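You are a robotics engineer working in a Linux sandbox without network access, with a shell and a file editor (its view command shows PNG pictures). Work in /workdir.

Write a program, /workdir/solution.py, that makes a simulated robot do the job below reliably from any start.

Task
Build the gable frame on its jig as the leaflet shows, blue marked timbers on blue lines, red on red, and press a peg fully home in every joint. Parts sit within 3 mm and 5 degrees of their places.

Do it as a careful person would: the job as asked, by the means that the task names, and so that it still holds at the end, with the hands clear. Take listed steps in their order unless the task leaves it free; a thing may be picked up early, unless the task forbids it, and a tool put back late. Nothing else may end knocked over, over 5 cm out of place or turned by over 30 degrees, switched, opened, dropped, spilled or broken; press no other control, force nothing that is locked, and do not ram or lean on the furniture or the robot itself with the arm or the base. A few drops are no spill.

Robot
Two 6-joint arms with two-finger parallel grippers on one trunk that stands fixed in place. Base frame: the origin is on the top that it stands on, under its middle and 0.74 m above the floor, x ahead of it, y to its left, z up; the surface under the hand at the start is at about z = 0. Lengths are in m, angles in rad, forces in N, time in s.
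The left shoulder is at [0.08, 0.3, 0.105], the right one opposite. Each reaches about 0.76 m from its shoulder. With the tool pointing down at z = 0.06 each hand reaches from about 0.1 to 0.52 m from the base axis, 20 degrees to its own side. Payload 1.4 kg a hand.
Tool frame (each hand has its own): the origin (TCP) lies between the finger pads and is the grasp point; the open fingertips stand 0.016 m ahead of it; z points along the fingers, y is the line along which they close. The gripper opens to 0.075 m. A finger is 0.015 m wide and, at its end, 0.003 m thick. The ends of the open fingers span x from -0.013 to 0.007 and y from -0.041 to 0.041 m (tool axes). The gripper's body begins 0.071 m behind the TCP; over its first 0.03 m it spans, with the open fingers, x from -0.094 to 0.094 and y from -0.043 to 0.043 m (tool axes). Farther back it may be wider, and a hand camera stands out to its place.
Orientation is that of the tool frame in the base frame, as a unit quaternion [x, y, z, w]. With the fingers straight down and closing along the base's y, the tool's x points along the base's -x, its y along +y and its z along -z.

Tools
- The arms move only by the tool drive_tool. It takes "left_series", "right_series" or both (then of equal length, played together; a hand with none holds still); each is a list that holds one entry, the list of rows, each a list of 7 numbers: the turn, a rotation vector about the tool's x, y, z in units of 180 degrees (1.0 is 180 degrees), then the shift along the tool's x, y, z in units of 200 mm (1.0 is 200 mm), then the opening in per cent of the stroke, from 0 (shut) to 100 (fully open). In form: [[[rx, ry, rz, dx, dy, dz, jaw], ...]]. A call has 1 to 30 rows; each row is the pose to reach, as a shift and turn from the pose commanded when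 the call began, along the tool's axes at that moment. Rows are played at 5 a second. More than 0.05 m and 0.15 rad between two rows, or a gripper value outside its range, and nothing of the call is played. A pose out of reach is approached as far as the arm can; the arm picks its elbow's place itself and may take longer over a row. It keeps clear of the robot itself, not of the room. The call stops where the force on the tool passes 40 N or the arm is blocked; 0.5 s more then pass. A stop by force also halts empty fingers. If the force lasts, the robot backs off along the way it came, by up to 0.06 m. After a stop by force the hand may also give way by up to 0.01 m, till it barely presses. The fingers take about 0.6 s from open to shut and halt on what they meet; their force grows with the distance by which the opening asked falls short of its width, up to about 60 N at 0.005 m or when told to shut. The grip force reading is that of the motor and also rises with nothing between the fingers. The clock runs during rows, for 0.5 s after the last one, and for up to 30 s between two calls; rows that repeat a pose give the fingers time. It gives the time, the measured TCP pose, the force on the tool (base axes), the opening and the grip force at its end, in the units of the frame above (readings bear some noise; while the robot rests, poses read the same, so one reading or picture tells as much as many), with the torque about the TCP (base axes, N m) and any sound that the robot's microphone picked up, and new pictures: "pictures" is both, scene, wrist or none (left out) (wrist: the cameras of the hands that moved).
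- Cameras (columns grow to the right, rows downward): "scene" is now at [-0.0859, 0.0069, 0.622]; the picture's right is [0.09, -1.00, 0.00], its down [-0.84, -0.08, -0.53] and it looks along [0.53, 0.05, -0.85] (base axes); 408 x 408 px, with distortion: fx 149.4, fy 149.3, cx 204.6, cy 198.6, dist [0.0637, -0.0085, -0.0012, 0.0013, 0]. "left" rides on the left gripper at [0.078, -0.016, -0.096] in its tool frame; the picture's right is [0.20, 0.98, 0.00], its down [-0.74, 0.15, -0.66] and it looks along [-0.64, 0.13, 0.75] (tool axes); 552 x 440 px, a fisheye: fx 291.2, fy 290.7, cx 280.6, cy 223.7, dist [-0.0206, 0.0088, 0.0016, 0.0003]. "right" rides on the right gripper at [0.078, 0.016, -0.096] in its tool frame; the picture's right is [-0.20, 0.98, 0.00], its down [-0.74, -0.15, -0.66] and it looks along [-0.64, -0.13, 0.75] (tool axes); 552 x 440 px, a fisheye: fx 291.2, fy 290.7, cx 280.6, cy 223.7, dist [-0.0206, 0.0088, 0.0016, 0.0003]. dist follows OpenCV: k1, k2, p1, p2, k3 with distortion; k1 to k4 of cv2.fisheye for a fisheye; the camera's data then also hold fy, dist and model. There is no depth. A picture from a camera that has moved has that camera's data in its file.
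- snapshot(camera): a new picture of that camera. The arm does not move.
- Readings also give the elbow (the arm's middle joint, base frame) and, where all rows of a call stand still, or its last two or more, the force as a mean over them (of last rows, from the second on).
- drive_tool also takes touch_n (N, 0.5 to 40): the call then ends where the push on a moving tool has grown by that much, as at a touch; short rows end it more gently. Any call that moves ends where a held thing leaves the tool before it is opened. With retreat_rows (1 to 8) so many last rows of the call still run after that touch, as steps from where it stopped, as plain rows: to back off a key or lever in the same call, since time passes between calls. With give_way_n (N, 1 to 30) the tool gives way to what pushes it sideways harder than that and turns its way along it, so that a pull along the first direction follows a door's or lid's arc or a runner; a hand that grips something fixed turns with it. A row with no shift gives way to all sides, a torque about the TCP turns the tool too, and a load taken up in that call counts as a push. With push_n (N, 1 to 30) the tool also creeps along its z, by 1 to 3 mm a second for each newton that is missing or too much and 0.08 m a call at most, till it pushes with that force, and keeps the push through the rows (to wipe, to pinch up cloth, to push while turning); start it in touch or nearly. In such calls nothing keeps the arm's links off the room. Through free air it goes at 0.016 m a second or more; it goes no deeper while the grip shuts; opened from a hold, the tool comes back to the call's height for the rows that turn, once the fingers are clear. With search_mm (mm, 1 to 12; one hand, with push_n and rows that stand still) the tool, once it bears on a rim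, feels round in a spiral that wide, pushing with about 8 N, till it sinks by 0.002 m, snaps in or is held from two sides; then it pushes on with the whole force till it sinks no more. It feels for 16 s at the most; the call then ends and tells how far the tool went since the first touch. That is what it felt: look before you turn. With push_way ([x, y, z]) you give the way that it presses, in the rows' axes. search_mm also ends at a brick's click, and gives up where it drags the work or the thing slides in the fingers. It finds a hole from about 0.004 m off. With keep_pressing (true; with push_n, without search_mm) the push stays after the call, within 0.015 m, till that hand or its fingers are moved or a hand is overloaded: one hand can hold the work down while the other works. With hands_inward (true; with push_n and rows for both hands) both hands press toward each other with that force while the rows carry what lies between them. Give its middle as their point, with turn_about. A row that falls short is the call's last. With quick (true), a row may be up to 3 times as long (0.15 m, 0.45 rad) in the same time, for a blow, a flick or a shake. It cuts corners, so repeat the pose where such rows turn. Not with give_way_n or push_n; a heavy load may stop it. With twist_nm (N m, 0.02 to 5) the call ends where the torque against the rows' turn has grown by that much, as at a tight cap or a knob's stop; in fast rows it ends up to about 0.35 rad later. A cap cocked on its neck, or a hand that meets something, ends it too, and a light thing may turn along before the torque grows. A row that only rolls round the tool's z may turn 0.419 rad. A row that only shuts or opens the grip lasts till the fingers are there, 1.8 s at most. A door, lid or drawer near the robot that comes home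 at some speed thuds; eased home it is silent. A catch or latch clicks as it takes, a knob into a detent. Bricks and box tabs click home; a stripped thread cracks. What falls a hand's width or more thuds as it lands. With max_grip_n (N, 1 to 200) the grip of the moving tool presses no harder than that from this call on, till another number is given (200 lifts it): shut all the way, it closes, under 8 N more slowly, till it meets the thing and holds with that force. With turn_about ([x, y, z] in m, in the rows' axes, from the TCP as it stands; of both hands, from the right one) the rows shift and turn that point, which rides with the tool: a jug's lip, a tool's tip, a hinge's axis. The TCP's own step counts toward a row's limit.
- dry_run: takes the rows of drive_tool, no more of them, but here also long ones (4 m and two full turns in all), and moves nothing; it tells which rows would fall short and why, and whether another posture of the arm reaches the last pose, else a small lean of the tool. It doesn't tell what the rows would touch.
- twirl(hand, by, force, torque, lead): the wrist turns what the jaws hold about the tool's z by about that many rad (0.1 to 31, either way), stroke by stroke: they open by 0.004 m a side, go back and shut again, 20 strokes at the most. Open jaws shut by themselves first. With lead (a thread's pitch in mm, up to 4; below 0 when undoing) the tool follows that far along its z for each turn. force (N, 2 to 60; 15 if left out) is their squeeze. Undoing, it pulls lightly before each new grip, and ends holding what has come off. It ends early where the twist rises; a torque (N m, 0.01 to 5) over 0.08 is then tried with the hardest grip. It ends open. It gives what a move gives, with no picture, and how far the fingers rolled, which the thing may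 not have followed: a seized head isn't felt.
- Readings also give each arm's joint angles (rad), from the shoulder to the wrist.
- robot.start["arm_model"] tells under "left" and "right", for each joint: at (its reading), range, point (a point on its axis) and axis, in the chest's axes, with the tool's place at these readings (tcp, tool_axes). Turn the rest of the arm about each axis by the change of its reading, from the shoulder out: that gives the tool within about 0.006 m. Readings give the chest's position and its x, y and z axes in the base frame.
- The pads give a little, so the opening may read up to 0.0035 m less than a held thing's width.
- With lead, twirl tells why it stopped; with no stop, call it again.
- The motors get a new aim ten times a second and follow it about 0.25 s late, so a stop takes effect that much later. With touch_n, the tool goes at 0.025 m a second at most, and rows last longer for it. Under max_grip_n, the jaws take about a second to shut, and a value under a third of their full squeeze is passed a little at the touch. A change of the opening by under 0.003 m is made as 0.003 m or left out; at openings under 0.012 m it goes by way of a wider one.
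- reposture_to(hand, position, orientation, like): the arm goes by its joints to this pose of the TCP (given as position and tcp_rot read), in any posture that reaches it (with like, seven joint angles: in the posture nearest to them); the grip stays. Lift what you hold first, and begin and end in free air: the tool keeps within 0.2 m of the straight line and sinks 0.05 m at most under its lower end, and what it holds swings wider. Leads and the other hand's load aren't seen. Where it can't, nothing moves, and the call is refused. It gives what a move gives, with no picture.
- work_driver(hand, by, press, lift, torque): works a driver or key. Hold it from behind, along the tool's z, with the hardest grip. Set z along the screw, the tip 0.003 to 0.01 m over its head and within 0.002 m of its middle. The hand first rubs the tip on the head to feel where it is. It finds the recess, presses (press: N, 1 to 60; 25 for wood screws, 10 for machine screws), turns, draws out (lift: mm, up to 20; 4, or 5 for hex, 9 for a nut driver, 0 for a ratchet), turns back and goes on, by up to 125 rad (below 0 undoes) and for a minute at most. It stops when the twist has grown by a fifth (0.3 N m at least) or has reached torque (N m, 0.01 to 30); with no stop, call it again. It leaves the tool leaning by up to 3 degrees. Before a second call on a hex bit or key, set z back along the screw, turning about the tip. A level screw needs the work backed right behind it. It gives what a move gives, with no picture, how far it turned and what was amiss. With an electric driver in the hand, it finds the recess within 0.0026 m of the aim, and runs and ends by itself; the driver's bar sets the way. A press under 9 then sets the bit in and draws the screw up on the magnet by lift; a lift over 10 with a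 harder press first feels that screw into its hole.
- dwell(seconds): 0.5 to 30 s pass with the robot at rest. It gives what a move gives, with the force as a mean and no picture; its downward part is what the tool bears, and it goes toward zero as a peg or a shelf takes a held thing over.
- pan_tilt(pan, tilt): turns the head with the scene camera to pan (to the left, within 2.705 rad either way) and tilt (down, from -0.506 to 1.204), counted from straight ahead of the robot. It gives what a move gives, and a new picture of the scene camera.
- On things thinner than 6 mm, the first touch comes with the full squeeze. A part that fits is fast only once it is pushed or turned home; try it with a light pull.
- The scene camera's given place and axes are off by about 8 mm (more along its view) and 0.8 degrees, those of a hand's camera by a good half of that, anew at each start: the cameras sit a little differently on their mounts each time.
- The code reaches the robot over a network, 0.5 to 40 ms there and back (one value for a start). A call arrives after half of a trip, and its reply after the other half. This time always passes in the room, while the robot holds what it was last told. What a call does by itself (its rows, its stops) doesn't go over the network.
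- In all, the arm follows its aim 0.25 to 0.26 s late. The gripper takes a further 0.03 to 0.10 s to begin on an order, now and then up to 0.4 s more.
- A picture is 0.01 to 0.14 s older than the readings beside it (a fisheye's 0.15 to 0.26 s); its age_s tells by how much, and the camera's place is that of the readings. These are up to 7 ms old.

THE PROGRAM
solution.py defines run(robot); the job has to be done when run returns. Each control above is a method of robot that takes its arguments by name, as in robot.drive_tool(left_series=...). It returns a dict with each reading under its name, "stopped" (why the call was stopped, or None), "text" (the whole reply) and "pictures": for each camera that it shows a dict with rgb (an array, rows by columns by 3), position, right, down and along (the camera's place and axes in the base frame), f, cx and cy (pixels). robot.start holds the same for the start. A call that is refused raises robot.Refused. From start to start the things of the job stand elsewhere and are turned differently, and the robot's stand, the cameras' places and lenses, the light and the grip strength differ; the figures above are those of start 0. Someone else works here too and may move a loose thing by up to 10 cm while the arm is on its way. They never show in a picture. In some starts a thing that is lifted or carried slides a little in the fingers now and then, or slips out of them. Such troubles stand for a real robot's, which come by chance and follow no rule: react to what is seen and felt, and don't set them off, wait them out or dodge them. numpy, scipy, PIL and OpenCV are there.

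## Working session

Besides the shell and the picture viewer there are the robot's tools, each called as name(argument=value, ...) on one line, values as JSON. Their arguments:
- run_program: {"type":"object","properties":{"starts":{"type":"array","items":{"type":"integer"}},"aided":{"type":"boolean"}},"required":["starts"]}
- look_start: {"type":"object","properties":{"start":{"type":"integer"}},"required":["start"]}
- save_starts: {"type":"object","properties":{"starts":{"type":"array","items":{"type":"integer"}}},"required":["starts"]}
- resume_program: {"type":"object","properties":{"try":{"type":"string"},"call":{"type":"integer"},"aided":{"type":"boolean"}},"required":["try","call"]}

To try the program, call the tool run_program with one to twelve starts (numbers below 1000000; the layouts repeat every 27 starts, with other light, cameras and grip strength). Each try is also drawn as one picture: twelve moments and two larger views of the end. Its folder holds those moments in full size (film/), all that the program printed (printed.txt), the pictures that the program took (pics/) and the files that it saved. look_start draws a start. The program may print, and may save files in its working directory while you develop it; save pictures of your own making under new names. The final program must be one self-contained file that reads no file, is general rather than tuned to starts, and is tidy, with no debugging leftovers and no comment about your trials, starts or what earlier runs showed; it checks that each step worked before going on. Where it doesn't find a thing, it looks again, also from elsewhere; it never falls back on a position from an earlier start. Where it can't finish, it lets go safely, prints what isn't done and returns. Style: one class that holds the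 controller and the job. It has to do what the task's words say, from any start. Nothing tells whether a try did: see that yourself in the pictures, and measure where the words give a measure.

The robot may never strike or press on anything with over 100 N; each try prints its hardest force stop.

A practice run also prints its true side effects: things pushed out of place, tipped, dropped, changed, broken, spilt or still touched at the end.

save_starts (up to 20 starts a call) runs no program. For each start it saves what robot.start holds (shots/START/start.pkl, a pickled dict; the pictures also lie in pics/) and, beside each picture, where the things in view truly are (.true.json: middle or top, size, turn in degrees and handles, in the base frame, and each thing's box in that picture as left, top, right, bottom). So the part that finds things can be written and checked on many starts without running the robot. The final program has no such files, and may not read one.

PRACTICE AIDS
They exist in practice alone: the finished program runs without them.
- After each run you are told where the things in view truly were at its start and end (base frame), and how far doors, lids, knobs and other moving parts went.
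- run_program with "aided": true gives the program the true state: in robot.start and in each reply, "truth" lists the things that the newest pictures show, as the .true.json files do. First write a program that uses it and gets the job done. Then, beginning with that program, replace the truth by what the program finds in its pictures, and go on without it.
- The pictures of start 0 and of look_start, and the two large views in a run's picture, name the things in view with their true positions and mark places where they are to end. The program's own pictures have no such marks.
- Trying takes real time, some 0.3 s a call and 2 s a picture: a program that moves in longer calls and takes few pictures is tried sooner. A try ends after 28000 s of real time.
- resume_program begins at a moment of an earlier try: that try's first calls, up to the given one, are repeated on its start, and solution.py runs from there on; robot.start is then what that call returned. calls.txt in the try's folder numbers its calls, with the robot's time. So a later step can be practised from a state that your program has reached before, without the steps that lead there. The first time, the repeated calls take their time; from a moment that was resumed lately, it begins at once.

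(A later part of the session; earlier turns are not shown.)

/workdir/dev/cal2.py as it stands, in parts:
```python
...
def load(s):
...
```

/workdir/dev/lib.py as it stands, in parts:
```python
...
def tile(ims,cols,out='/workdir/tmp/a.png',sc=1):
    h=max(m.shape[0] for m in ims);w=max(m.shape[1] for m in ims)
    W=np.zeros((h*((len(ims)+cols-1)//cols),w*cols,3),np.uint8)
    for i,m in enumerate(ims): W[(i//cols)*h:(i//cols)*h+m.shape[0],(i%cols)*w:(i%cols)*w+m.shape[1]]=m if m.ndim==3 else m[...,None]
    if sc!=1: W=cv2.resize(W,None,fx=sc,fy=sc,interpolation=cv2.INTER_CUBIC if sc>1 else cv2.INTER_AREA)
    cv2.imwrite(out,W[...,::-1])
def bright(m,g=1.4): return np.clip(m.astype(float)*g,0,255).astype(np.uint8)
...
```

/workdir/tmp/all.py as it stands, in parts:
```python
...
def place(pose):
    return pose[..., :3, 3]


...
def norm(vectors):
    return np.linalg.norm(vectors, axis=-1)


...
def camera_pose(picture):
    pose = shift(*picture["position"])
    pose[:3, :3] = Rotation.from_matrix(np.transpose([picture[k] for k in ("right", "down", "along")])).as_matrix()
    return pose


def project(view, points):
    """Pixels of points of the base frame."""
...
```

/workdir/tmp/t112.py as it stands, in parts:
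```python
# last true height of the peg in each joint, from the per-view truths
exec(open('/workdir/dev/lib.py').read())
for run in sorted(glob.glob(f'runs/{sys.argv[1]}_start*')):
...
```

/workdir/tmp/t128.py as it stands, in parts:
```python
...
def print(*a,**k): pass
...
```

run_program(starts=[20,21,22,23,24,25,26,62,63,64])

```text
start 20: the program ran to its end; ended at 1576 s after 730 calls; force stops 0; side effects: none; picture: runs/048_start20/film.png
truly, at the start (base frame, m): tie beam middle [0.47, 0.268, 0.01], turned 0.0 degrees; collar beam middle [0.598, 0.499, 0.01], turned 145.0 degrees; blue marked post middle [0.326, 0.44, 0.01], turned -6.0 degrees; blue marked brace middle [0.285, -0.275, 0.01], turned 0.0 degrees; blue marked rafter middle [0.348, -0.226, 0.01], turned 2.0 degrees; red marked post middle [0.446, -0.288, 0.01], turned -1.0 degrees; red marked brace middle [0.49, 0.396, 0.01], turned -5.0 degrees; red marked rafter middle [0.419, 0.345, 0.01], turned -2.0 degrees; oak peg middle [0.463, -0.493, 0.007], turned -37.0 degrees; oak peg middle [0.17, -0.47, 0.007], turned -169.0 degrees; oak peg middle [0.592, -0.403, 0.007], turned 135.0 degrees; oak peg middle [0.207, -0.139, 0.006], turned -178.0 degrees; oak peg middle [0.226, -0.354, 0.007], turned -117.0 degrees; oak peg middle [0.386, -0.44, 0.007], turned 26.0 degrees; oak peg middle [0.321, -0.186, 0.007], turned -15.0 degrees; oak peg middle [0.247, -0.422, 0.007], turned 132.0 degrees
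truly, at the end (base frame, m): tie beam middle [0.368, 0.03, 0.022], turned -90.0 degrees; collar beam middle [0.44, 0.03, 0.022], turned -90.0 degrees; blue marked post middle [0.306, 0.135, 0.022], turned 0.0 degrees; blue marked brace middle [0.336, 0.103, 0.022], turned -45.0 degrees; blue marked rafter middle [0.43, 0.118, 0.022], turned -45.0 degrees; red marked post middle [0.306, -0.075, 0.022], turned 0.0 degrees; red marked brace middle [0.336, -0.043, 0.022], turned 45.0 degrees; red marked rafter middle [0.431, -0.057, 0.022], turned 45.0 degrees; oak peg middle [0.44, 0.108, 0.03], turned 74.0 degrees; oak peg middle [0.368, -0.12, 0.03], turned 34.0 degrees; oak peg middle [0.303, -0.075, 0.03], turned 56.0 degrees; oak peg middle [0.304, 0.135, 0.03], turned 80.0 degrees; oak peg middle [0.368, 0.07, 0.03], turned 36.0 degrees; oak peg middle [0.368, -0.075, 0.03], turned 18.0 degrees; oak peg middle [0.44, -0.048, 0.03], turned 46.0 degrees; oak peg middle [0.518, 0.03, 0.03], turned 38.0 degrees
The frame is built and every peg is home.

start 21: the program ran to its end; ended at 1414 s after 634 calls; force stops 0; side effects: none; picture: runs/048_start21/film.png
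truly, at the start (base frame, m): tie beam middle [0.386, 0.273, 0.01], turned -5.0 degrees; collar beam middle [0.325, 0.515, 0.01], turned 145.0 degrees; blue marked post middle [0.198, 0.396, 0.01], turned -6.0 degrees; blue marked brace middle [0.163, -0.333, 0.01], turned -92.0 degrees; blue marked rafter middle [0.325, -0.22, 0.01], turned 0.0 degrees; red marked post middle [0.409, -0.28, 0.01], turned 12.0 degrees; red marked brace middle [0.571, 0.459, 0.01], turned 98.0 degrees; red marked rafter middle [0.334, 0.346, 0.01], turned -1.0 degrees; oak peg middle [0.068, -0.089, 0.007], turned -93.0 degrees; oak peg middle [0.076, -0.161, 0.007], turned 154.0 degrees; oak peg middle [0.376, -0.469, 0.007], turned 136.0 degrees; oak peg middle [0.249, -0.277, 0.007], turned 107.0 degrees; oak peg middle [0.154, -0.121, 0.007], turned -101.0 degrees; oak peg middle [0.319, -0.444, 0.007], turned 176.0 degrees; oak peg middle [0.332, -0.194, 0.006], turned -62.0 degrees; oak peg middle [0.269, -0.455, 0.007], turned -106.0 degrees
truly, at the end (base frame, m): tie beam middle [0.318, 0.031, 0.022], turned -90.0 degrees; collar beam middle [0.39, 0.031, 0.022], turned -90.0 degrees; blue marked post middle [0.256, 0.135, 0.022], turned 1.0 degrees; blue marked brace middle [0.286, 0.103, 0.022], turned -45.0 degrees; blue marked rafter middle [0.381, 0.119, 0.022], turned -45.0 degrees; red marked post middle [0.256, -0.074, 0.022], turned 0.0 degrees; red marked brace middle [0.286, -0.042, 0.022], turned 45.0 degrees; red marked rafter middle [0.381, -0.057, 0.022], turned 45.0 degrees; oak peg middle [0.468, 0.031, 0.03], turned 39.0 degrees; oak peg middle [0.318, -0.074, 0.03], turned 16.0 degrees; oak peg middle [0.39, -0.047, 0.03], turned 51.0 degrees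; oak peg middle [0.253, -0.074, 0.03], turned 34.0 degrees; oak peg middle [0.253, 0.135, 0.03], turned 75.0 degrees; oak peg middle [0.318, 0.136, 0.03], turned 38.0 degrees; oak peg middle [0.318, 0.07, 0.03], turned 54.0 degrees; oak peg middle [0.39, 0.109, 0.03], turned 58.0 degrees
The frame is built and every peg is home.

start 22: the program ran to its end; ended at 1557 s after 710 calls; force stops 0; side effects: none; picture: runs/048_start22/film.png
truly, at the start (base frame, m): tie beam middle [0.356, 0.329, 0.01], turned -1.0 degrees; collar beam middle [0.302, 0.572, 0.01], turned -19.0 degrees; blue marked post middle [0.272, 0.46, 0.01], turned -23.0 degrees; blue marked brace middle [0.231, -0.235, 0.01], turned 9.0 degrees; blue marked rafter middle [0.375, -0.17, 0.01], turned 0.0 degrees; red marked post middle [0.62, -0.231, 0.01], turned -54.0 degrees; red marked brace middle [0.647, 0.373, 0.01], turned -167.0 degrees; red marked rafter middle [0.366, 0.383, 0.01], turned -1.0 degrees; oak peg middle [0.532, -0.265, 0.007], turned 103.0 degrees; oak peg middle [0.371, -0.144, 0.006], turned -119.0 degrees; oak peg middle [0.193, -0.324, 0.007], turned -93.0 degrees; oak peg middle [0.528, -0.392, 0.007], turned 90.0 degrees; oak peg middle [0.08, -0.03, 0.007], turned 59.0 degrees; oak peg middle [0.474, -0.43, 0.007], turned -176.0 degrees; oak peg middle [0.234, -0.391, 0.007], turned -179.0 degrees; oak peg middle [0.33, -0.401, 0.007], turned -9.0 degrees
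truly, at the end (base frame, m): tie beam middle [0.368, 0.081, 0.022], turned -90.0 degrees; collar beam middle [0.44, 0.081, 0.022], turned -90.0 degrees; blue marked post middle [0.306, 0.186, 0.022], turned 0.0 degrees; blue marked brace middle [0.336, 0.153, 0.022], turned -45.0 degrees; blue marked rafter middle [0.43, 0.168, 0.022], turned -45.0 degrees; red marked post middle [0.306, -0.024, 0.022], turned 0.0 degrees; red marked brace middle [0.336, 0.008, 0.022], turned 45.0 degrees; red marked rafter middle [0.43, -0.007, 0.022], turned 45.0 degrees; oak peg middle [0.368, 0.121, 0.03], turned 61.0 degrees; oak peg middle [0.368, -0.024, 0.03], turned 65.0 degrees; oak peg middle [0.44, 0.159, 0.03], turned 65.0 degrees; oak peg middle [0.368, 0.041, 0.03], turned 57.0 degrees; oak peg middle [0.518, 0.081, 0.03], turned 66.0 degrees; oak peg middle [0.44, 0.003, 0.03], turned 48.0 degrees; oak peg middle [0.303, -0.024, 0.03], turned 15.0 degrees; oak peg middle [0.368, -0.069, 0.031], turned 45.0 degrees
The frame is built and every peg is home.

start 23: the program ran to its end; ended at 1465 s after 688 calls; force stops 0; side effects: none; picture: runs/048_start23/film.png
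truly, at the start (base frame, m): tie beam middle [0.374, 0.323, 0.01], turned 0.0 degrees; collar beam middle [0.466, 0.563, 0.01], turned 53.0 degrees; blue marked post middle [0.354, 0.577, 0.01], turned -93.0 degrees; blue marked brace middle [0.3, -0.216, 0.01], turned -2.0 degrees; blue marked rafter middle [0.384, -0.168, 0.01], turned -2.0 degrees; red marked post middle [0.465, -0.225, 0.01], turned 0.0 degrees; red marked brace middle [0.475, 0.44, 0.01], turned 0.0 degrees; red marked rafter middle [0.37, 0.393, 0.01], turned 3.0 degrees; oak peg middle [0.194, -0.423, 0.007], turned -172.0 degrees; oak peg middle [0.625, -0.364, 0.007], turned 84.0 degrees; oak peg middle [0.102, -0.12, 0.007], turned 136.0 degrees; oak peg middle [0.171, -0.158, 0.007], turned -14.0 degrees; oak peg middle [0.314, -0.372, 0.007], turned 3.0 degrees; oak peg middle [0.543, -0.146, 0.006], turned -130.0 degrees; oak peg middle [0.565, -0.18, 0.007], turned -168.0 degrees; oak peg middle [0.345, -0.475, 0.007], turned 112.0 degrees
truly, at the end (base frame, m): tie beam middle [0.368, 0.081, 0.022], turned -90.0 degrees; collar beam middle [0.44, 0.081, 0.022], turned -90.0 degrees; blue marked post middle [0.306, 0.186, 0.022], turned 0.0 degrees; blue marked brace middle [0.336, 0.153, 0.022], turned -45.0 degrees; blue marked rafter middle [0.431, 0.169, 0.022], turned -45.0 degrees; red marked post middle [0.306, -0.024, 0.022], turned 0.0 degrees; red marked brace middle [0.336, 0.008, 0.022], turned 45.0 degrees; red marked rafter middle [0.431, -0.007, 0.022], turned 45.0 degrees; oak peg middle [0.44, 0.159, 0.03], turned 79.0 degrees; oak peg middle [0.518, 0.081, 0.03], turned 88.0 degrees; oak peg middle [0.368, 0.186, 0.03], turned 95.0 degrees; oak peg middle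 [0.369, -0.069, 0.03], turned 36.0 degrees; oak peg middle [0.303, -0.024, 0.03], turned 39.0 degrees; oak peg middle [0.303, 0.186, 0.03], turned 179.0 degrees; oak peg middle [0.368, 0.041, 0.03], turned 50.0 degrees; oak peg middle [0.44, 0.003, 0.03], turned 62.0 degrees
The frame is built and every peg is home.

start 24: the program ran to its end; ended at 1471 s after 683 calls; force stops 0; side effects: none; picture: runs/048_start24/film.png
truly, at the start (base frame, m): tie beam middle [0.462, 0.332, 0.01], turned -3.0 degrees; collar beam middle [0.349, 0.505, 0.01], turned 8.0 degrees; blue marked post middle [0.293, 0.425, 0.01], turned -18.0 degrees; blue marked brace middle [0.151, -0.204, 0.01], turned 106.0 degrees; blue marked rafter middle [0.381, -0.442, 0.01], turned 167.0 degrees; red marked post middle [0.343, -0.246, 0.01], turned 178.0 degrees; red marked brace middle [0.592, 0.485, 0.01], turned 36.0 degrees; red marked rafter middle [0.282, 0.591, 0.01], turned -167.0 degrees; oak peg middle [0.347, -0.185, 0.007], turned 34.0 degrees; oak peg middle [0.534, -0.273, 0.007], turned 145.0 degrees; oak peg middle [0.472, -0.185, 0.007], turned 81.0 degrees; oak peg middle [0.261, -0.139, 0.006], turned -60.0 degrees; oak peg middle [0.169, -0.071, 0.007], turned -123.0 degrees; oak peg middle [0.232, -0.24, 0.007], turned 77.0 degrees; oak peg middle [0.219, -0.132, 0.013], turned -61.0 degrees; oak peg middle [0.272, -0.17, 0.007], turned 77.0 degrees
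truly, at the end (base frame, m): tie beam middle [0.369, 0.081, 0.022], turned -90.0 degrees; collar beam middle [0.44, 0.081, 0.022], turned -90.0 degrees; blue marked post middle [0.306, 0.186, 0.022], turned 0.0 degrees; blue marked brace middle [0.336, 0.153, 0.022], turned -45.0 degrees; blue marked rafter middle [0.431, 0.169, 0.022], turned -45.0 degrees; red marked post middle [0.307, -0.024, 0.022], turned 0.0 degrees; red marked brace middle [0.336, 0.008, 0.022], turned 45.0 degrees; red marked rafter middle [0.431, -0.007, 0.022], turned 45.0 degrees; oak peg middle [0.368, 0.231, 0.03], turned 80.0 degrees; oak peg middle [0.518, 0.081, 0.03], turned 69.0 degrees; oak peg middle [0.44, 0.003, 0.03], turned 56.0 degrees; oak peg middle [0.369, -0.024, 0.03], turned -67.0 degrees; oak peg middle [0.44, 0.159, 0.03], turned 73.0 degrees; oak peg middle [0.369, -0.069, 0.03], turned 41.0 degrees; oak peg middle [0.368, 0.121, 0.03], turned 39.0 degrees; oak peg middle [0.303, 0.186, 0.03], turned 91.0 degrees
The frame is built and every peg is home.

start 25: the program ran to its end; ended at 1548 s after 694 calls; force stops 0; side effects: none; picture: runs/048_start25/film.png
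truly, at the start (base frame, m): tie beam middle [0.458, 0.315, 0.01], turned 1.0 degrees; collar beam middle [0.456, 0.538, 0.01], turned 19.0 degrees; blue marked post middle [0.246, 0.479, 0.01], turned 119.0 degrees; blue marked brace middle [0.285, -0.225, 0.01], turned 0.0 degrees; blue marked rafter middle [0.423, -0.181, 0.01], turned 1.0 degrees; red marked post middle [0.465, -0.225, 0.01], turned 0.0 degrees; red marked brace middle [0.542, 0.436, 0.01], turned -8.0 degrees; red marked rafter middle [0.33, 0.373, 0.01], turned -2.0 degrees; oak peg middle [0.328, -0.452, 0.007], turned 48.0 degrees; oak peg middle [0.176, 0.04, 0.007], turned -111.0 degrees; oak peg middle [0.366, -0.245, 0.006], turned 59.0 degrees; oak peg middle [0.136, -0.02, 0.007], turned -123.0 degrees; oak peg middle [0.406, -0.259, 0.007], turned -52.0 degrees; oak peg middle [0.524, -0.321, 0.007], turned 165.0 degrees; oak peg middle [0.146, -0.184, 0.007], turned 25.0 degrees; oak peg middle [0.223, -0.357, 0.007], turned 61.0 degrees
truly, at the end (base frame, m): tie beam middle [0.368, 0.08, 0.022], turned -90.0 degrees; collar beam middle [0.44, 0.08, 0.022], turned -90.0 degrees; blue marked post middle [0.306, 0.186, 0.022], turned 0.0 degrees; blue marked brace middle [0.336, 0.153, 0.022], turned -45.0 degrees; blue marked rafter middle [0.43, 0.168, 0.022], turned -45.0 degrees; red marked post middle [0.306, -0.024, 0.022], turned 0.0 degrees; red marked brace middle [0.336, 0.008, 0.022], turned 45.0 degrees; red marked rafter middle [0.43, -0.007, 0.022], turned 45.0 degrees; oak peg middle [0.368, -0.025, 0.03], turned 74.0 degrees; oak peg middle [0.304, 0.186, 0.03], turned 39.0 degrees; oak peg middle [0.303, -0.024, 0.03], turned -122.0 degrees; oak peg middle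 [0.368, 0.185, 0.03], turned 40.0 degrees; oak peg middle [0.368, 0.04, 0.03], turned 46.0 degrees; oak peg middle [0.368, -0.07, 0.03], turned 31.0 degrees; oak peg middle [0.368, 0.12, 0.03], turned 58.0 degrees; oak peg middle [0.44, 0.158, 0.03], turned 63.0 degrees
The frame is built and every peg is home.

start 26: the program ran to its end; ended at 7414 s after 2838 calls; force stops 0; side effects: none; picture: runs/048_start26/film.png
truly, at the start (base frame, m): tie beam middle [0.365, 0.335, 0.01], turned 2.0 degrees; collar beam middle [0.156, 0.425, 0.01], turned -178.0 degrees; blue marked post middle [0.526, 0.523, 0.01], turned -150.0 degrees; blue marked brace middle [0.28, -0.46, 0.01], turned -149.0 degrees; blue marked rafter middle [0.375, -0.17, 0.01], turned 0.0 degrees; red marked post middle [0.454, -0.215, 0.01], turned 4.0 degrees; red marked brace middle [0.583, 0.421, 0.01], turned 19.0 degrees; red marked rafter middle [0.346, 0.383, 0.01], turned -1.0 degrees; oak peg middle [0.174, -0.208, 0.007], turned 113.0 degrees; oak peg middle [0.233, -0.255, 0.007], turned 148.0 degrees; oak peg middle [0.457, -0.403, 0.007], turned 166.0 degrees; oak peg middle [0.287, -0.222, 0.007], turned -102.0 degrees; oak peg middle [0.385, -0.414, 0.007], turned -3.0 degrees; oak peg middle [0.588, -0.245, 0.007], turned 4.0 degrees; oak peg middle [0.182, -0.019, 0.007], turned -75.0 degrees; oak peg middle [0.594, -0.302, 0.007], turned -123.0 degrees
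truly, at the end (base frame, m): tie beam middle [0.369, 0.08, 0.022], turned -90.0 degrees; collar beam middle [0.44, 0.08, 0.022], turned -90.0 degrees; blue marked post middle [0.306, 0.185, 0.022], turned 0.0 degrees; blue marked brace middle [0.336, 0.152, 0.022], turned -45.0 degrees; blue marked rafter middle [0.431, 0.168, 0.022], turned -45.0 degrees; red marked post middle [0.307, -0.025, 0.022], turned 0.0 degrees; red marked brace middle [0.336, 0.007, 0.022], turned 45.0 degrees; red marked rafter middle [0.431, -0.008, 0.022], turned 45.0 degrees; oak peg middle [0.368, 0.12, 0.03], turned 62.0 degrees; oak peg middle [0.304, -0.025, 0.03], turned 38.0 degrees; oak peg middle [0.369, 0.04, 0.03], turned 33.0 degrees; oak peg middle [0.44, 0.002, 0.03], turned 57.0 degrees; oak peg middle [0.424, -0.18, 0.018], turned 134.0 degrees; oak peg middle [0.368, 0.185, 0.03], turned 94.0 degrees; peg block middle [0.375, -0.31, 0.013], turned -90.0 degrees; folded work shorts middle [0.202, -0.76, 0.024], turned 1.0 degrees
Stopped: no more pegs are to be seen.
Not done: no peg is home in the joint of blue rafter and red rafter.

start 62: the program ran to its end; ended at 1359 s after 621 calls; force stops 0; side effects: none; picture: runs/048_start62/film.png
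truly, at the start (base frame, m): tie beam middle [0.381, 0.318, 0.01], turned -2.0 degrees; collar beam middle [0.439, 0.567, 0.01], turned 170.0 degrees; blue marked post middle [0.295, 0.559, 0.01], turned -85.0 degrees; blue marked brace middle [0.285, -0.225, 0.01], turned 0.0 degrees; blue marked rafter middle [0.375, -0.17, 0.01], turned 0.0 degrees; red marked post middle [0.463, -0.224, 0.01], turned 0.0 degrees; red marked brace middle [0.487, 0.489, 0.01], turned 18.0 degrees; red marked rafter middle [0.313, 0.409, 0.01], turned -3.0 degrees; oak peg middle [0.416, -0.135, 0.006], turned -66.0 degrees; oak peg middle [0.161, -0.287, 0.007], turned -175.0 degrees; oak peg middle [0.123, -0.191, 0.007], turned 85.0 degrees; oak peg middle [0.577, -0.356, 0.007], turned -60.0 degrees; oak peg middle [0.402, -0.463, 0.007], turned -4.0 degrees; oak peg middle [0.499, -0.139, 0.007], turned -167.0 degrees; oak peg middle [0.543, -0.171, 0.007], turned 23.0 degrees; oak peg middle [0.198, -0.379, 0.007], turned 51.0 degrees
truly, at the end (base frame, m): tie beam middle [0.368, 0.081, 0.022], turned -90.0 degrees; collar beam middle [0.44, 0.081, 0.022], turned -90.0 degrees; blue marked post middle [0.306, 0.186, 0.022], turned 0.0 degrees; blue marked brace middle [0.336, 0.153, 0.022], turned -45.0 degrees; blue marked rafter middle [0.431, 0.169, 0.022], turned -45.0 degrees; red marked post middle [0.306, -0.024, 0.022], turned 0.0 degrees; red marked brace middle [0.336, 0.008, 0.022], turned 45.0 degrees; red marked rafter middle [0.431, -0.007, 0.022], turned 45.0 degrees; oak peg middle [0.518, 0.081, 0.03], turned -8.0 degrees; oak peg middle [0.303, -0.024, 0.03], turned 59.0 degrees; oak peg middle [0.368, 0.121, 0.03], turned 83.0 degrees; oak peg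 middle [0.44, 0.159, 0.03], turned 67.0 degrees; oak peg middle [0.368, 0.231, 0.03], turned 74.0 degrees; oak peg middle [0.368, 0.041, 0.03], turned 26.0 degrees; oak peg middle [0.368, 0.186, 0.03], turned 74.0 degrees; oak peg middle [0.303, 0.185, 0.03], turned 83.0 degrees
The frame is built and every peg is home.

start 63: the program ran to its end; ended at 1463 s after 677 calls; force stops 0; side effects: none; picture: runs/048_start63/film.png
truly, at the start (base frame, m): tie beam middle [0.449, 0.326, 0.01], turned -1.0 degrees; collar beam middle [0.333, 0.569, 0.01], turned 129.0 degrees; blue marked post middle [0.28, 0.432, 0.01], turned 0.0 degrees; blue marked brace middle [0.287, -0.217, 0.01], turned -1.0 degrees; blue marked rafter middle [0.375, -0.17, 0.01], turned 0.0 degrees; red marked post middle [0.543, -0.244, 0.01], turned 3.0 degrees; red marked brace middle [0.565, 0.44, 0.01], turned 76.0 degrees; red marked rafter middle [0.351, 0.387, 0.01], turned 1.0 degrees; oak peg middle [0.141, -0.09, 0.007], turned -100.0 degrees; oak peg middle [0.416, -0.207, 0.007], turned -175.0 degrees; oak peg middle [0.27, -0.401, 0.007], turned 47.0 degrees; oak peg middle [0.326, -0.384, 0.007], turned -22.0 degrees; oak peg middle [0.563, -0.334, 0.007], turned 41.0 degrees; oak peg middle [0.401, -0.384, 0.007], turned 159.0 degrees; oak peg middle [0.174, -0.227, 0.007], turned -109.0 degrees; oak peg middle [0.215, -0.274, 0.007], turned 107.0 degrees
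truly, at the end (base frame, m): tie beam middle [0.368, 0.08, 0.022], turned -90.0 degrees; collar beam middle [0.44, 0.08, 0.022], turned -90.0 degrees; blue marked post middle [0.307, 0.186, 0.022], turned 0.0 degrees; blue marked brace middle [0.336, 0.153, 0.022], turned -45.0 degrees; blue marked rafter middle [0.431, 0.168, 0.022], turned -45.0 degrees; red marked post middle [0.306, -0.024, 0.022], turned 0.0 degrees; red marked brace middle [0.336, 0.008, 0.022], turned 45.0 degrees; red marked rafter middle [0.431, -0.007, 0.022], turned 45.0 degrees; oak peg middle [0.303, -0.024, 0.03], turned 19.0 degrees; oak peg middle [0.369, 0.04, 0.03], turned 53.0 degrees; oak peg middle [0.368, -0.07, 0.03], turned 42.0 degrees; oak peg middle [0.368, 0.231, 0.03], turned 85.0 degrees; oak peg middle [0.304, 0.186, 0.03], turned 91.0 degrees; oak peg middle [0.44, 0.158, 0.03], turned 66.0 degrees; oak peg middle [0.368, -0.025, 0.03], turned 68.0 degrees; oak peg middle [0.369, 0.185, 0.03], turned 51.0 degrees
The frame is built and every peg is home.

start 64: the program ran to its end; ended at 1380 s after 633 calls; force stops 0; side effects: none; picture: runs/048_start64/film.png
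truly, at the start (base frame, m): tie beam middle [0.312, 0.338, 0.01], turned 1.0 degrees; collar beam middle [0.291, 0.516, 0.01], turned -2.0 degrees; blue marked post middle [0.412, 0.459, 0.01], turned 5.0 degrees; blue marked brace middle [0.285, -0.225, 0.01], turned 0.0 degrees; blue marked rafter middle [0.377, -0.154, 0.01], turned 1.0 degrees; red marked post middle [0.536, -0.339, 0.01], turned 95.0 degrees; red marked brace middle [0.343, 0.616, 0.01], turned -173.0 degrees; red marked rafter middle [0.4, 0.385, 0.01], turned -2.0 degrees; oak peg middle [0.396, -0.22, 0.007], turned 161.0 degrees; oak peg middle [0.297, -0.257, 0.007], turned 163.0 degrees; oak peg middle [0.129, -0.086, 0.007], turned 129.0 degrees; oak peg middle [0.448, -0.223, 0.007], turned 130.0 degrees; oak peg middle [0.405, -0.378, 0.007], turned 64.0 degrees; oak peg middle [0.47, -0.371, 0.007], turned -155.0 degrees; oak peg middle [0.485, -0.457, 0.007], turned -4.0 degrees; oak peg middle [0.25, -0.28, 0.007], turned 88.0 degrees
truly, at the end (base frame, m): tie beam middle [0.369, 0.081, 0.022], turned -90.0 degrees; collar beam middle [0.441, 0.081, 0.022], turned -90.0 degrees; blue marked post middle [0.306, 0.185, 0.022], turned 0.0 degrees; blue marked brace middle [0.336, 0.153, 0.022], turned -45.0 degrees; blue marked rafter middle [0.431, 0.169, 0.022], turned -45.0 degrees; red marked post middle [0.307, -0.025, 0.022], turned 0.0 degrees; red marked brace middle [0.336, 0.008, 0.022], turned 45.0 degrees; red marked rafter middle [0.431, -0.007, 0.022], turned 45.0 degrees; oak peg middle [0.368, 0.231, 0.03], turned 73.0 degrees; oak peg middle [0.369, -0.025, 0.03], turned 21.0 degrees; oak peg middle [0.44, 0.159, 0.03], turned 68.0 degrees; oak peg middle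 [0.369, 0.12, 0.03], turned 58.0 degrees; oak peg middle [0.441, 0.003, 0.03], turned 49.0 degrees; oak peg middle [0.369, 0.04, 0.03], turned 54.0 degrees; oak peg middle [0.303, 0.185, 0.03], turned 37.0 degrees; oak peg middle [0.368, 0.185, 0.03], turned 91.0 degrees
The frame is built and every peg is home.
```

```bash
cd /workdir; ls runs/048_start26 | head; ls runs/048_start26/pics | wc -l; ls runs/048_start26/pics | head -5; ls runs/048_start26/film; sed -n '1,3p;560,566p' runs/048_start26/calls.txt | cut -c1-200; wc -l runs/048_start26/calls.txt
```

```text
calls.txt
film
film.png
pics
printed.txt
solution.py
2588
000_left.json
000_left.png
000_right.json
000_right.png
000_scene.json
00_0s.png
01_106s.png
02_319s.png
03_752s.png
04_1146s.png
05_1758s.png
06_2689s.png
07_3329s.png
08_4112s.png
09_5100s.png
10_6292s.png
11_7414s.png
1 3.3 s reposture_to
2 5.0 s drive_tool
3 5.8 s reposture_to
560 1224.7 s drive_tool
561 1226.2 s drive_tool
562 1228.3 s drive_tool
563 1231.6 s drive_tool
564 1232.5 s drive_tool
565 1238.5 s drive_tool
566 1240.5 s drive_tool
2838 runs/048_start26/calls.txt
```

View /workdir/runs/048_start26/film.png

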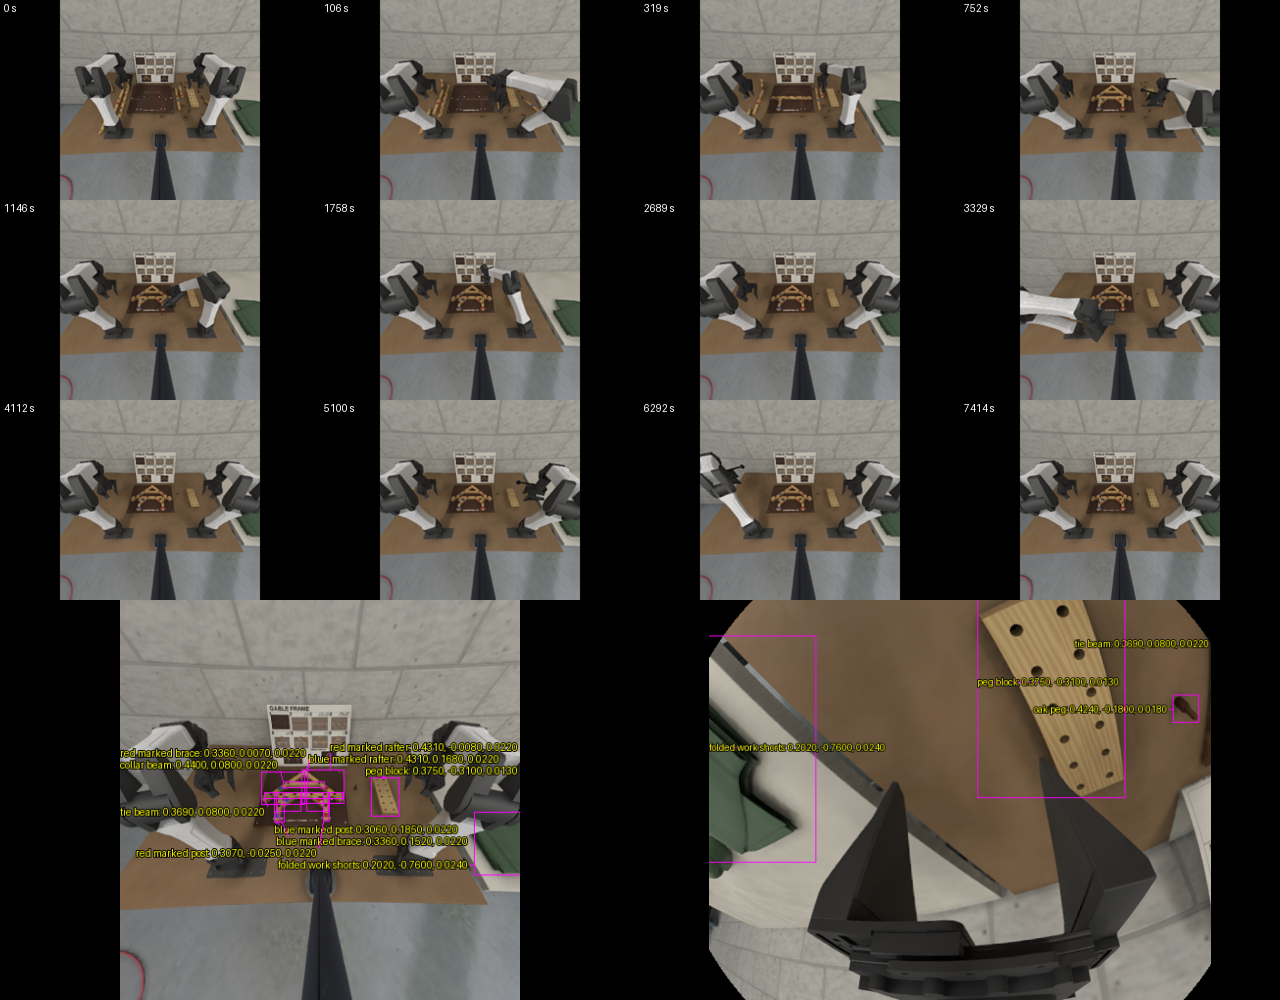

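```bash
cd /workdir; cat dev/lib.py | head -60; ls runs/048_start26/pics | sed -n '700,720p'; cat runs/048_start26/pics/$(ls runs/048_start26/pics | grep right.json | sed -n 200p) | head -c 900; echo; awk '{print $1,$2,$4}' runs/048_start26/calls.txt | grep -v drive_tool | head -40 | tr '\n' ';'
```

```text
import pickle, sys, json, glob, os, time
open('/workdir/tmp/all.py','w').write(''.join(open(f).read() for f in sorted(glob.glob('/workdir/src/*.py'))));exec(compile(open('/workdir/tmp/all.py').read(),'/workdir/tmp/all.py','exec'))
np.set_printoptions(precision=3,suppress=True,linewidth=170)
def oldpics(run,tag=None):
    L=pickle.load(open(f'/workdir/runs/{run}/log.pkl','rb'));out=[];last=None
    for t,res,c in L:
        if 'clock' in res: last=res
        if res.get('pictures') and (tag is None or t==tag):
            for cam,p in res['pictures'].items(): p['cam']=cam;p['res']=last;p['cmd']=c;p['tag']=t;out.append(p)
    return out
def tile(ims,cols,out='/workdir/tmp/a.png',sc=1):
    h=max(m.shape[0] for m in ims);w=max(m.shape[1] for m in ims)
    W=np.zeros((h*((len(ims)+cols-1)//cols),w*cols,3),np.uint8)
    for i,m in enumerate(ims): W[(i//cols)*h:(i//cols)*h+m.shape[0],(i%cols)*w:(i%cols)*w+m.shape[1]]=m if m.ndim==3 else m[...,None]
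    if sc!=1: W=cv2.resize(W,None,fx=sc,fy=sc,interpolation=cv2.INTER_CUBIC if sc>1 else cv2.INTER_AREA)
    cv2.imwrite(out,W[...,::-1])
def bright(m,g=1.4): return np.clip(m.astype(float)*g,0,255).astype(np.uint8)
def overlay(view,sets,sc=2,g=1.3):
    im=cv2.resize(bright(view.picture['rgb'],g),None,fx=sc,fy=sc,interpolation=cv2.INTER_CUBIC)
    for P,col in sets:
        for u in project(view,P[:,:3]):
            if abs(u).max()<2000: cv2.circle(im,tuple(np.round(((u+.5)*sc-.5)*16).astype(int).tolist()),14,col,-1,cv2.LINE_AA,4)
    return im
def truth(s):
    seen={}
    for c in ['scene','left','right']:
        for t in json.load(open(f'/workdir/shots/{s}/pics/000_{c}.true.json'))['things']:
            seen[(t['name'],tuple(t['centre']))]=t
    return list(seen.values())
def readpose(res,h):
    T=shift(*res[h+'_position']);T[:3,:3]=Rotation.from_quat(res[h+'_tcp_rot']).as_matrix();return T
def offline(run):
    s=int(run.split('start')[1]); st=pickle.load(open(f'/workdir/shots/{s}/start.pkl','rb'))
    return GableBuilder(SimpleNamespace(start=st))
def oldview(g,p):
    h=p['cam'];arm=g.left if h=='left' else g.right
    arm.q=inverse(h,readpose(p['res'],h));T=shift(*p['cmd'][h][0]);T[:3,:3]=p['cmd'][h][1];arm.aim=inverse(h,T);arm.width=p['res'][h+'_grip_width']
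    return g.make_view(arm,p)
def tname(n): return n.replace(' marked','')
GR={}
def state(run,name):
    g=GableBuilder.__new__(GableBuilder);g.__dict__.update(pickle.load(open(f'/workdir/runs/{run}/{name}','rb')))
    for n,t in g.timbers.items():
        for k,x in timber_model(n).__dict__.items():
            if k not in('pose','seated','last_seen','rolled_about') or k not in t.__dict__: t.__dict__[k]=x
    g.__dict__.setdefault('leaflet',shift(0.22,-0.01,-BOARD_TOP));g.__dict__.setdefault('leaflet_margin',0.025);g.__dict__.setdefault('block',block_model());g.__dict__.setdefault('failed_grips',[]);g.__dict__.setdefault('pegs',[]);g.__dict__.setdefault('stirred',None);g.lines=jig_lines(list(g.timbers.values()))
    return g
def views(run,g,who=None,lo=0,hi=9999):
    out=[]
    for f in sorted(glob.glob(f'/workdir/runs/{run}/v/*.pkl')):
        if not lo<=int(f[-8:-4])<=hi: continue
        d=pickle.load(open(f,'rb'))
        if who and who not in d['who']: continue
        d['picture']['rgb']=cv2.imdecode(d.pop('png'),1);v=SimpleNamespace(**d);v.keys=None;v.arm=g.left if v.hand=='left' else g.right
        v.free=g.free_pixels(v,g.view_tool(v),v.width);v.oak=oak_map(v.picture['rgb'],np.percentile(v.arm.board_tints,60,0)) if getattr(v.arm,'board_tints',None) else None;out.append(v)
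    return out
1623_right.png
1625_right.json
1625_right.png
1627_right.json
1627_right.png
1629_right.json
1629_right.png
162_left.json
162_left.png
1631_right.json
1631_right.png
1633_right.json
1633_right.png
1636_right.json
1636_right.png
1638_right.json
1638_right.png
1640_right.json
1640_right.png
1642_right.json
1642_right.png
{"position": [0.1746, -0.2885, 0.2348], "right": [0.3048, 0.9524, -0.0027], "down": [0.7629, -0.2424, 0.5993], "along": [0.5701, -0.1847, -0.8005], "f": 291.2, "cx": 280.6, "cy": 223.7, "fy": 290.7, "dist": [-0.0206, 0.0088, 0.0016, 0.0003], "model": "fisheye", "age_s": 0.191}
1 3.3 reposture_to;3 5.8 reposture_to;221 478.5 reposture_to;224 481.6 reposture_to;503 1101.2 reposture_to;505 1103.3 reposture_to;642 1412.4 reposture_to;644 1414.5 reposture_to;
```

```bash
cd /workdir; cat > tmp/t120.py <<'E'
exec(open('/workdir/dev/lib.py').read())
run=sys.argv[1]; P=np.array([[float(x) for x in sys.argv[2].split(',')]]); lo,hi,step=map(int,sys.argv[3:6])
out=[]
for f in glob.glob(f'/workdir/runs/{run}/pics/*.json'):
    n,cam=os.path.basename(f)[:-5].split('_')[:2]
    if cam=='scene' or not lo<=int(n)<=hi: continue
    p=json.load(open(f)); v=SimpleNamespace(picture=p,pose=camera_pose(p)); u=project(v,P)[0]
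    if 50<u[0]<500 and 50<u[1]<330 and norm(P[0]-place(v.pose))<0.33: out.append((int(n),cam,f,u))
ims=[]
print(len(out))
for n,cam,f,u in sorted(out)[::step][:40]:
    im=cv2.imread(f[:-5]+'.png')[...,::-1]; x,y=u.round().astype(int); c=cv2.resize(bright(im[y-50:y+50,x-50:x+50]),None,fx=1.6,fy=1.6)
    cv2.putText(c,f'{n}{cam[0]}',(2,14),0,0.5,(255,255,0),1); ims.append(c)
tile(ims,8)
E
python3 tmp/t120.py 048_start26 0.424,-0.18,0.018 0 720 2
```

```text
56
```

View /workdir/tmp/a.png

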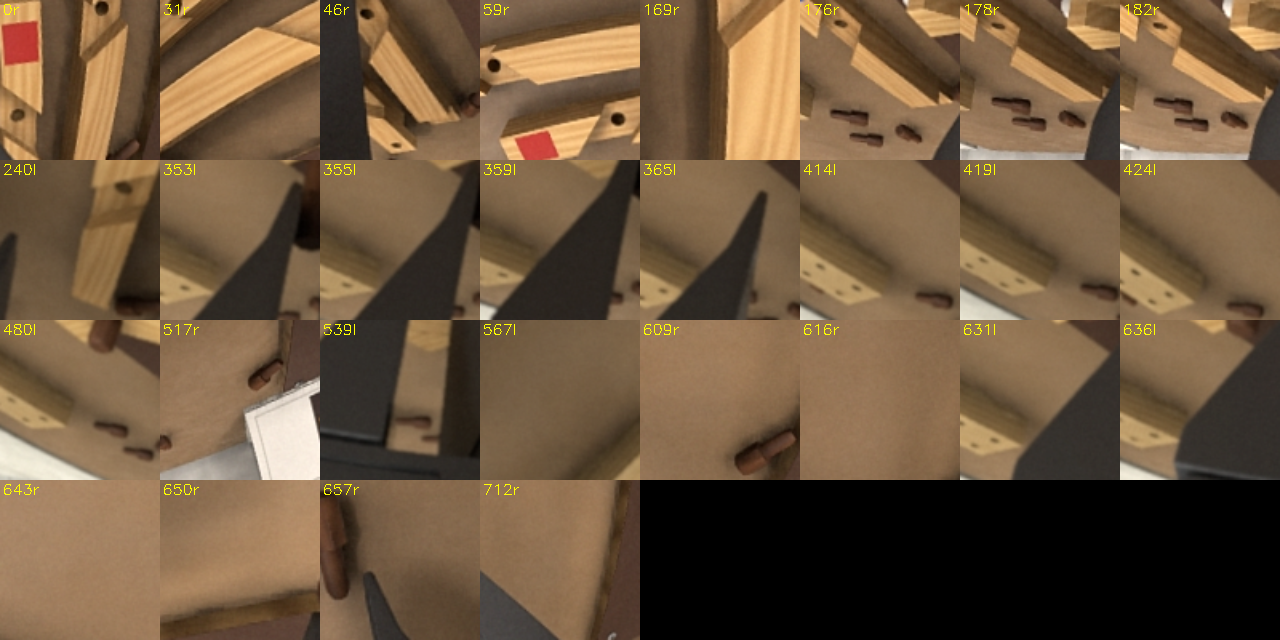

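```bash
cd /workdir; python3 tmp/t120.py 048_start26 0.424,-0.18,0.018 700 1300 1; cp tmp/a.png tmp/b.png; cat > tmp/t121.py <<'E'
exec(open('/workdir/dev/lib.py').read())
run=sys.argv[1]; lo,hi=map(int,sys.argv[2:4]); ims=[]
fs=sorted((int(os.path.basename(f).split('_')[0]),f) for f in glob.glob(f'/workdir/runs/{run}/pics/*.png'))
for n,f in fs:
    if lo<=n<=hi:
        c=cv2.resize(bright(cv2.imread(f)[...,::-1],1.2),None,fx=.45,fy=.45,interpolation=cv2.INTER_AREA); cv2.putText(c,os.path.basename(f)[:-4],(2,14),0,0.5,(255,255,0),1); ims.append(c)
print(len(ims)); tile(ims[:36],6)
E
python3 tmp/t121.py 048_start26 636 720
```

```text
41
28
```

View /workdir/tmp/b.png

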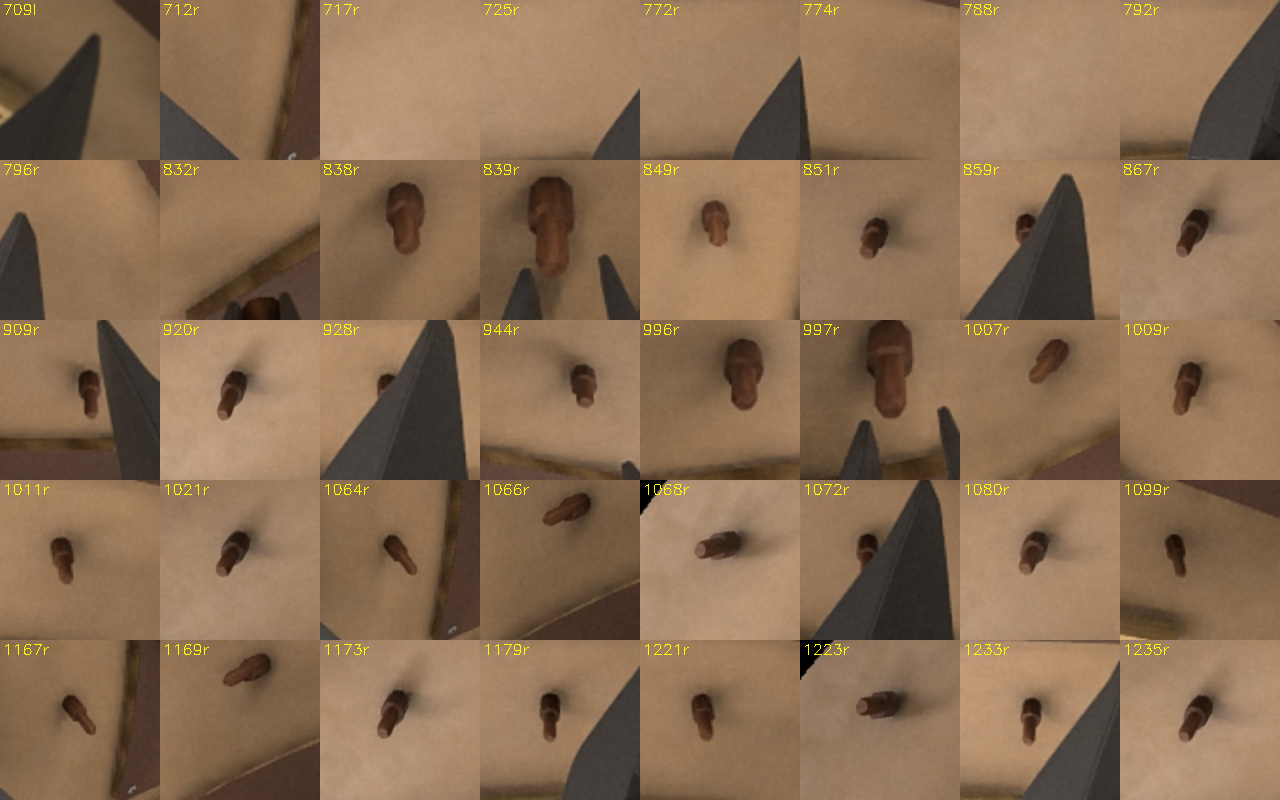

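View /workdir/tmp/a.png

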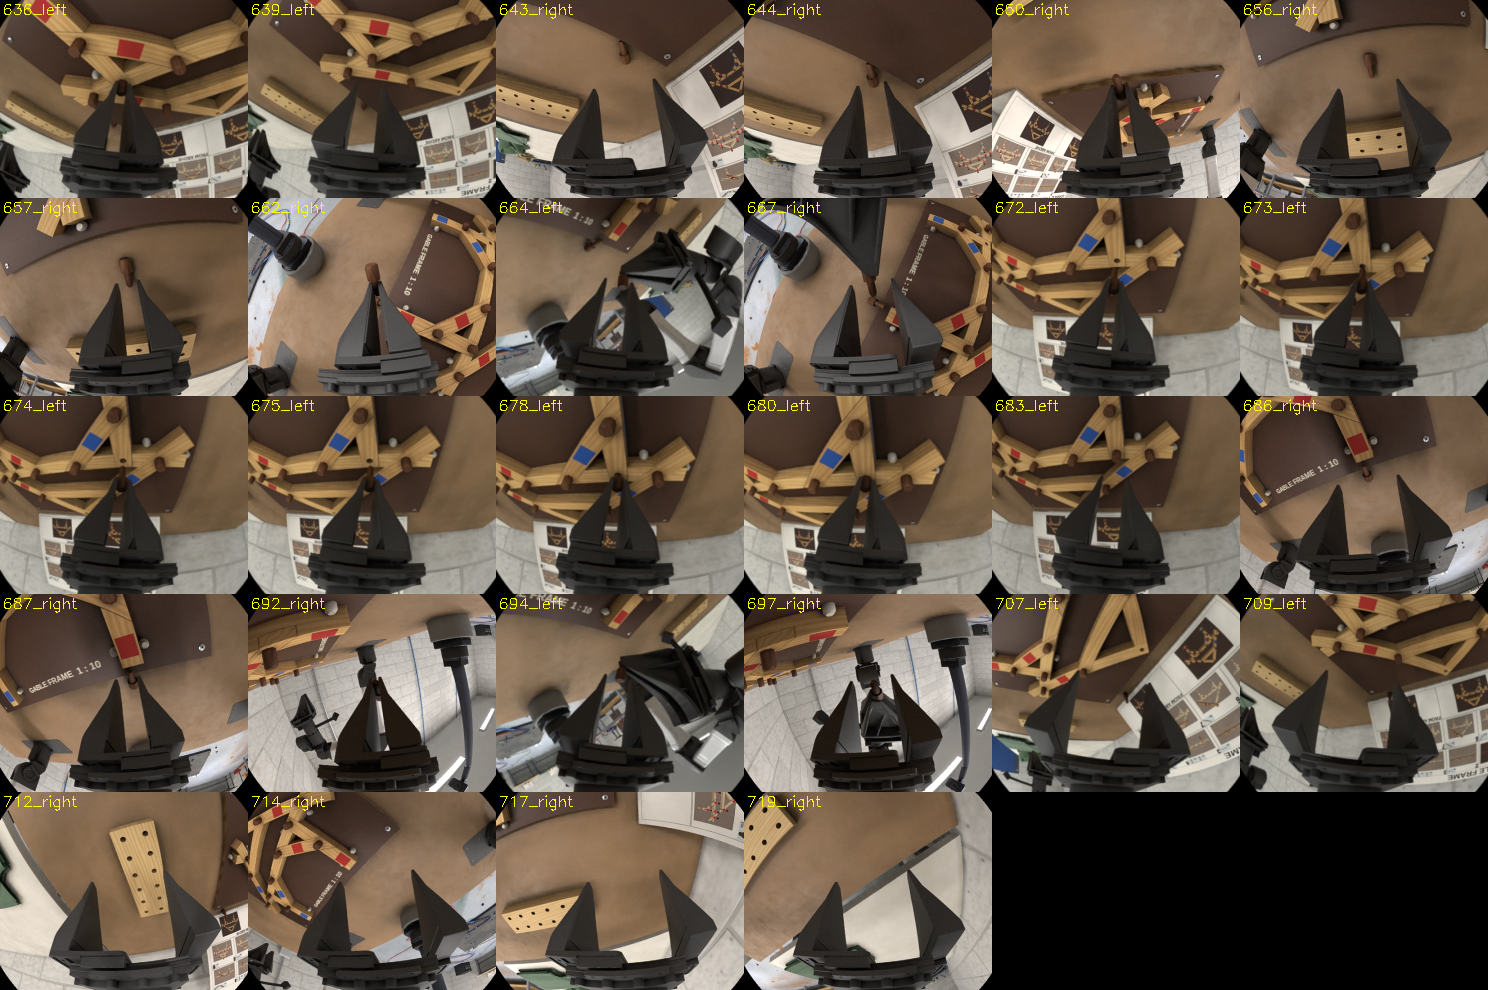

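```bash
cd /workdir; python3 tmp/t121.py 048_start26 806 852
```

```text
16
```

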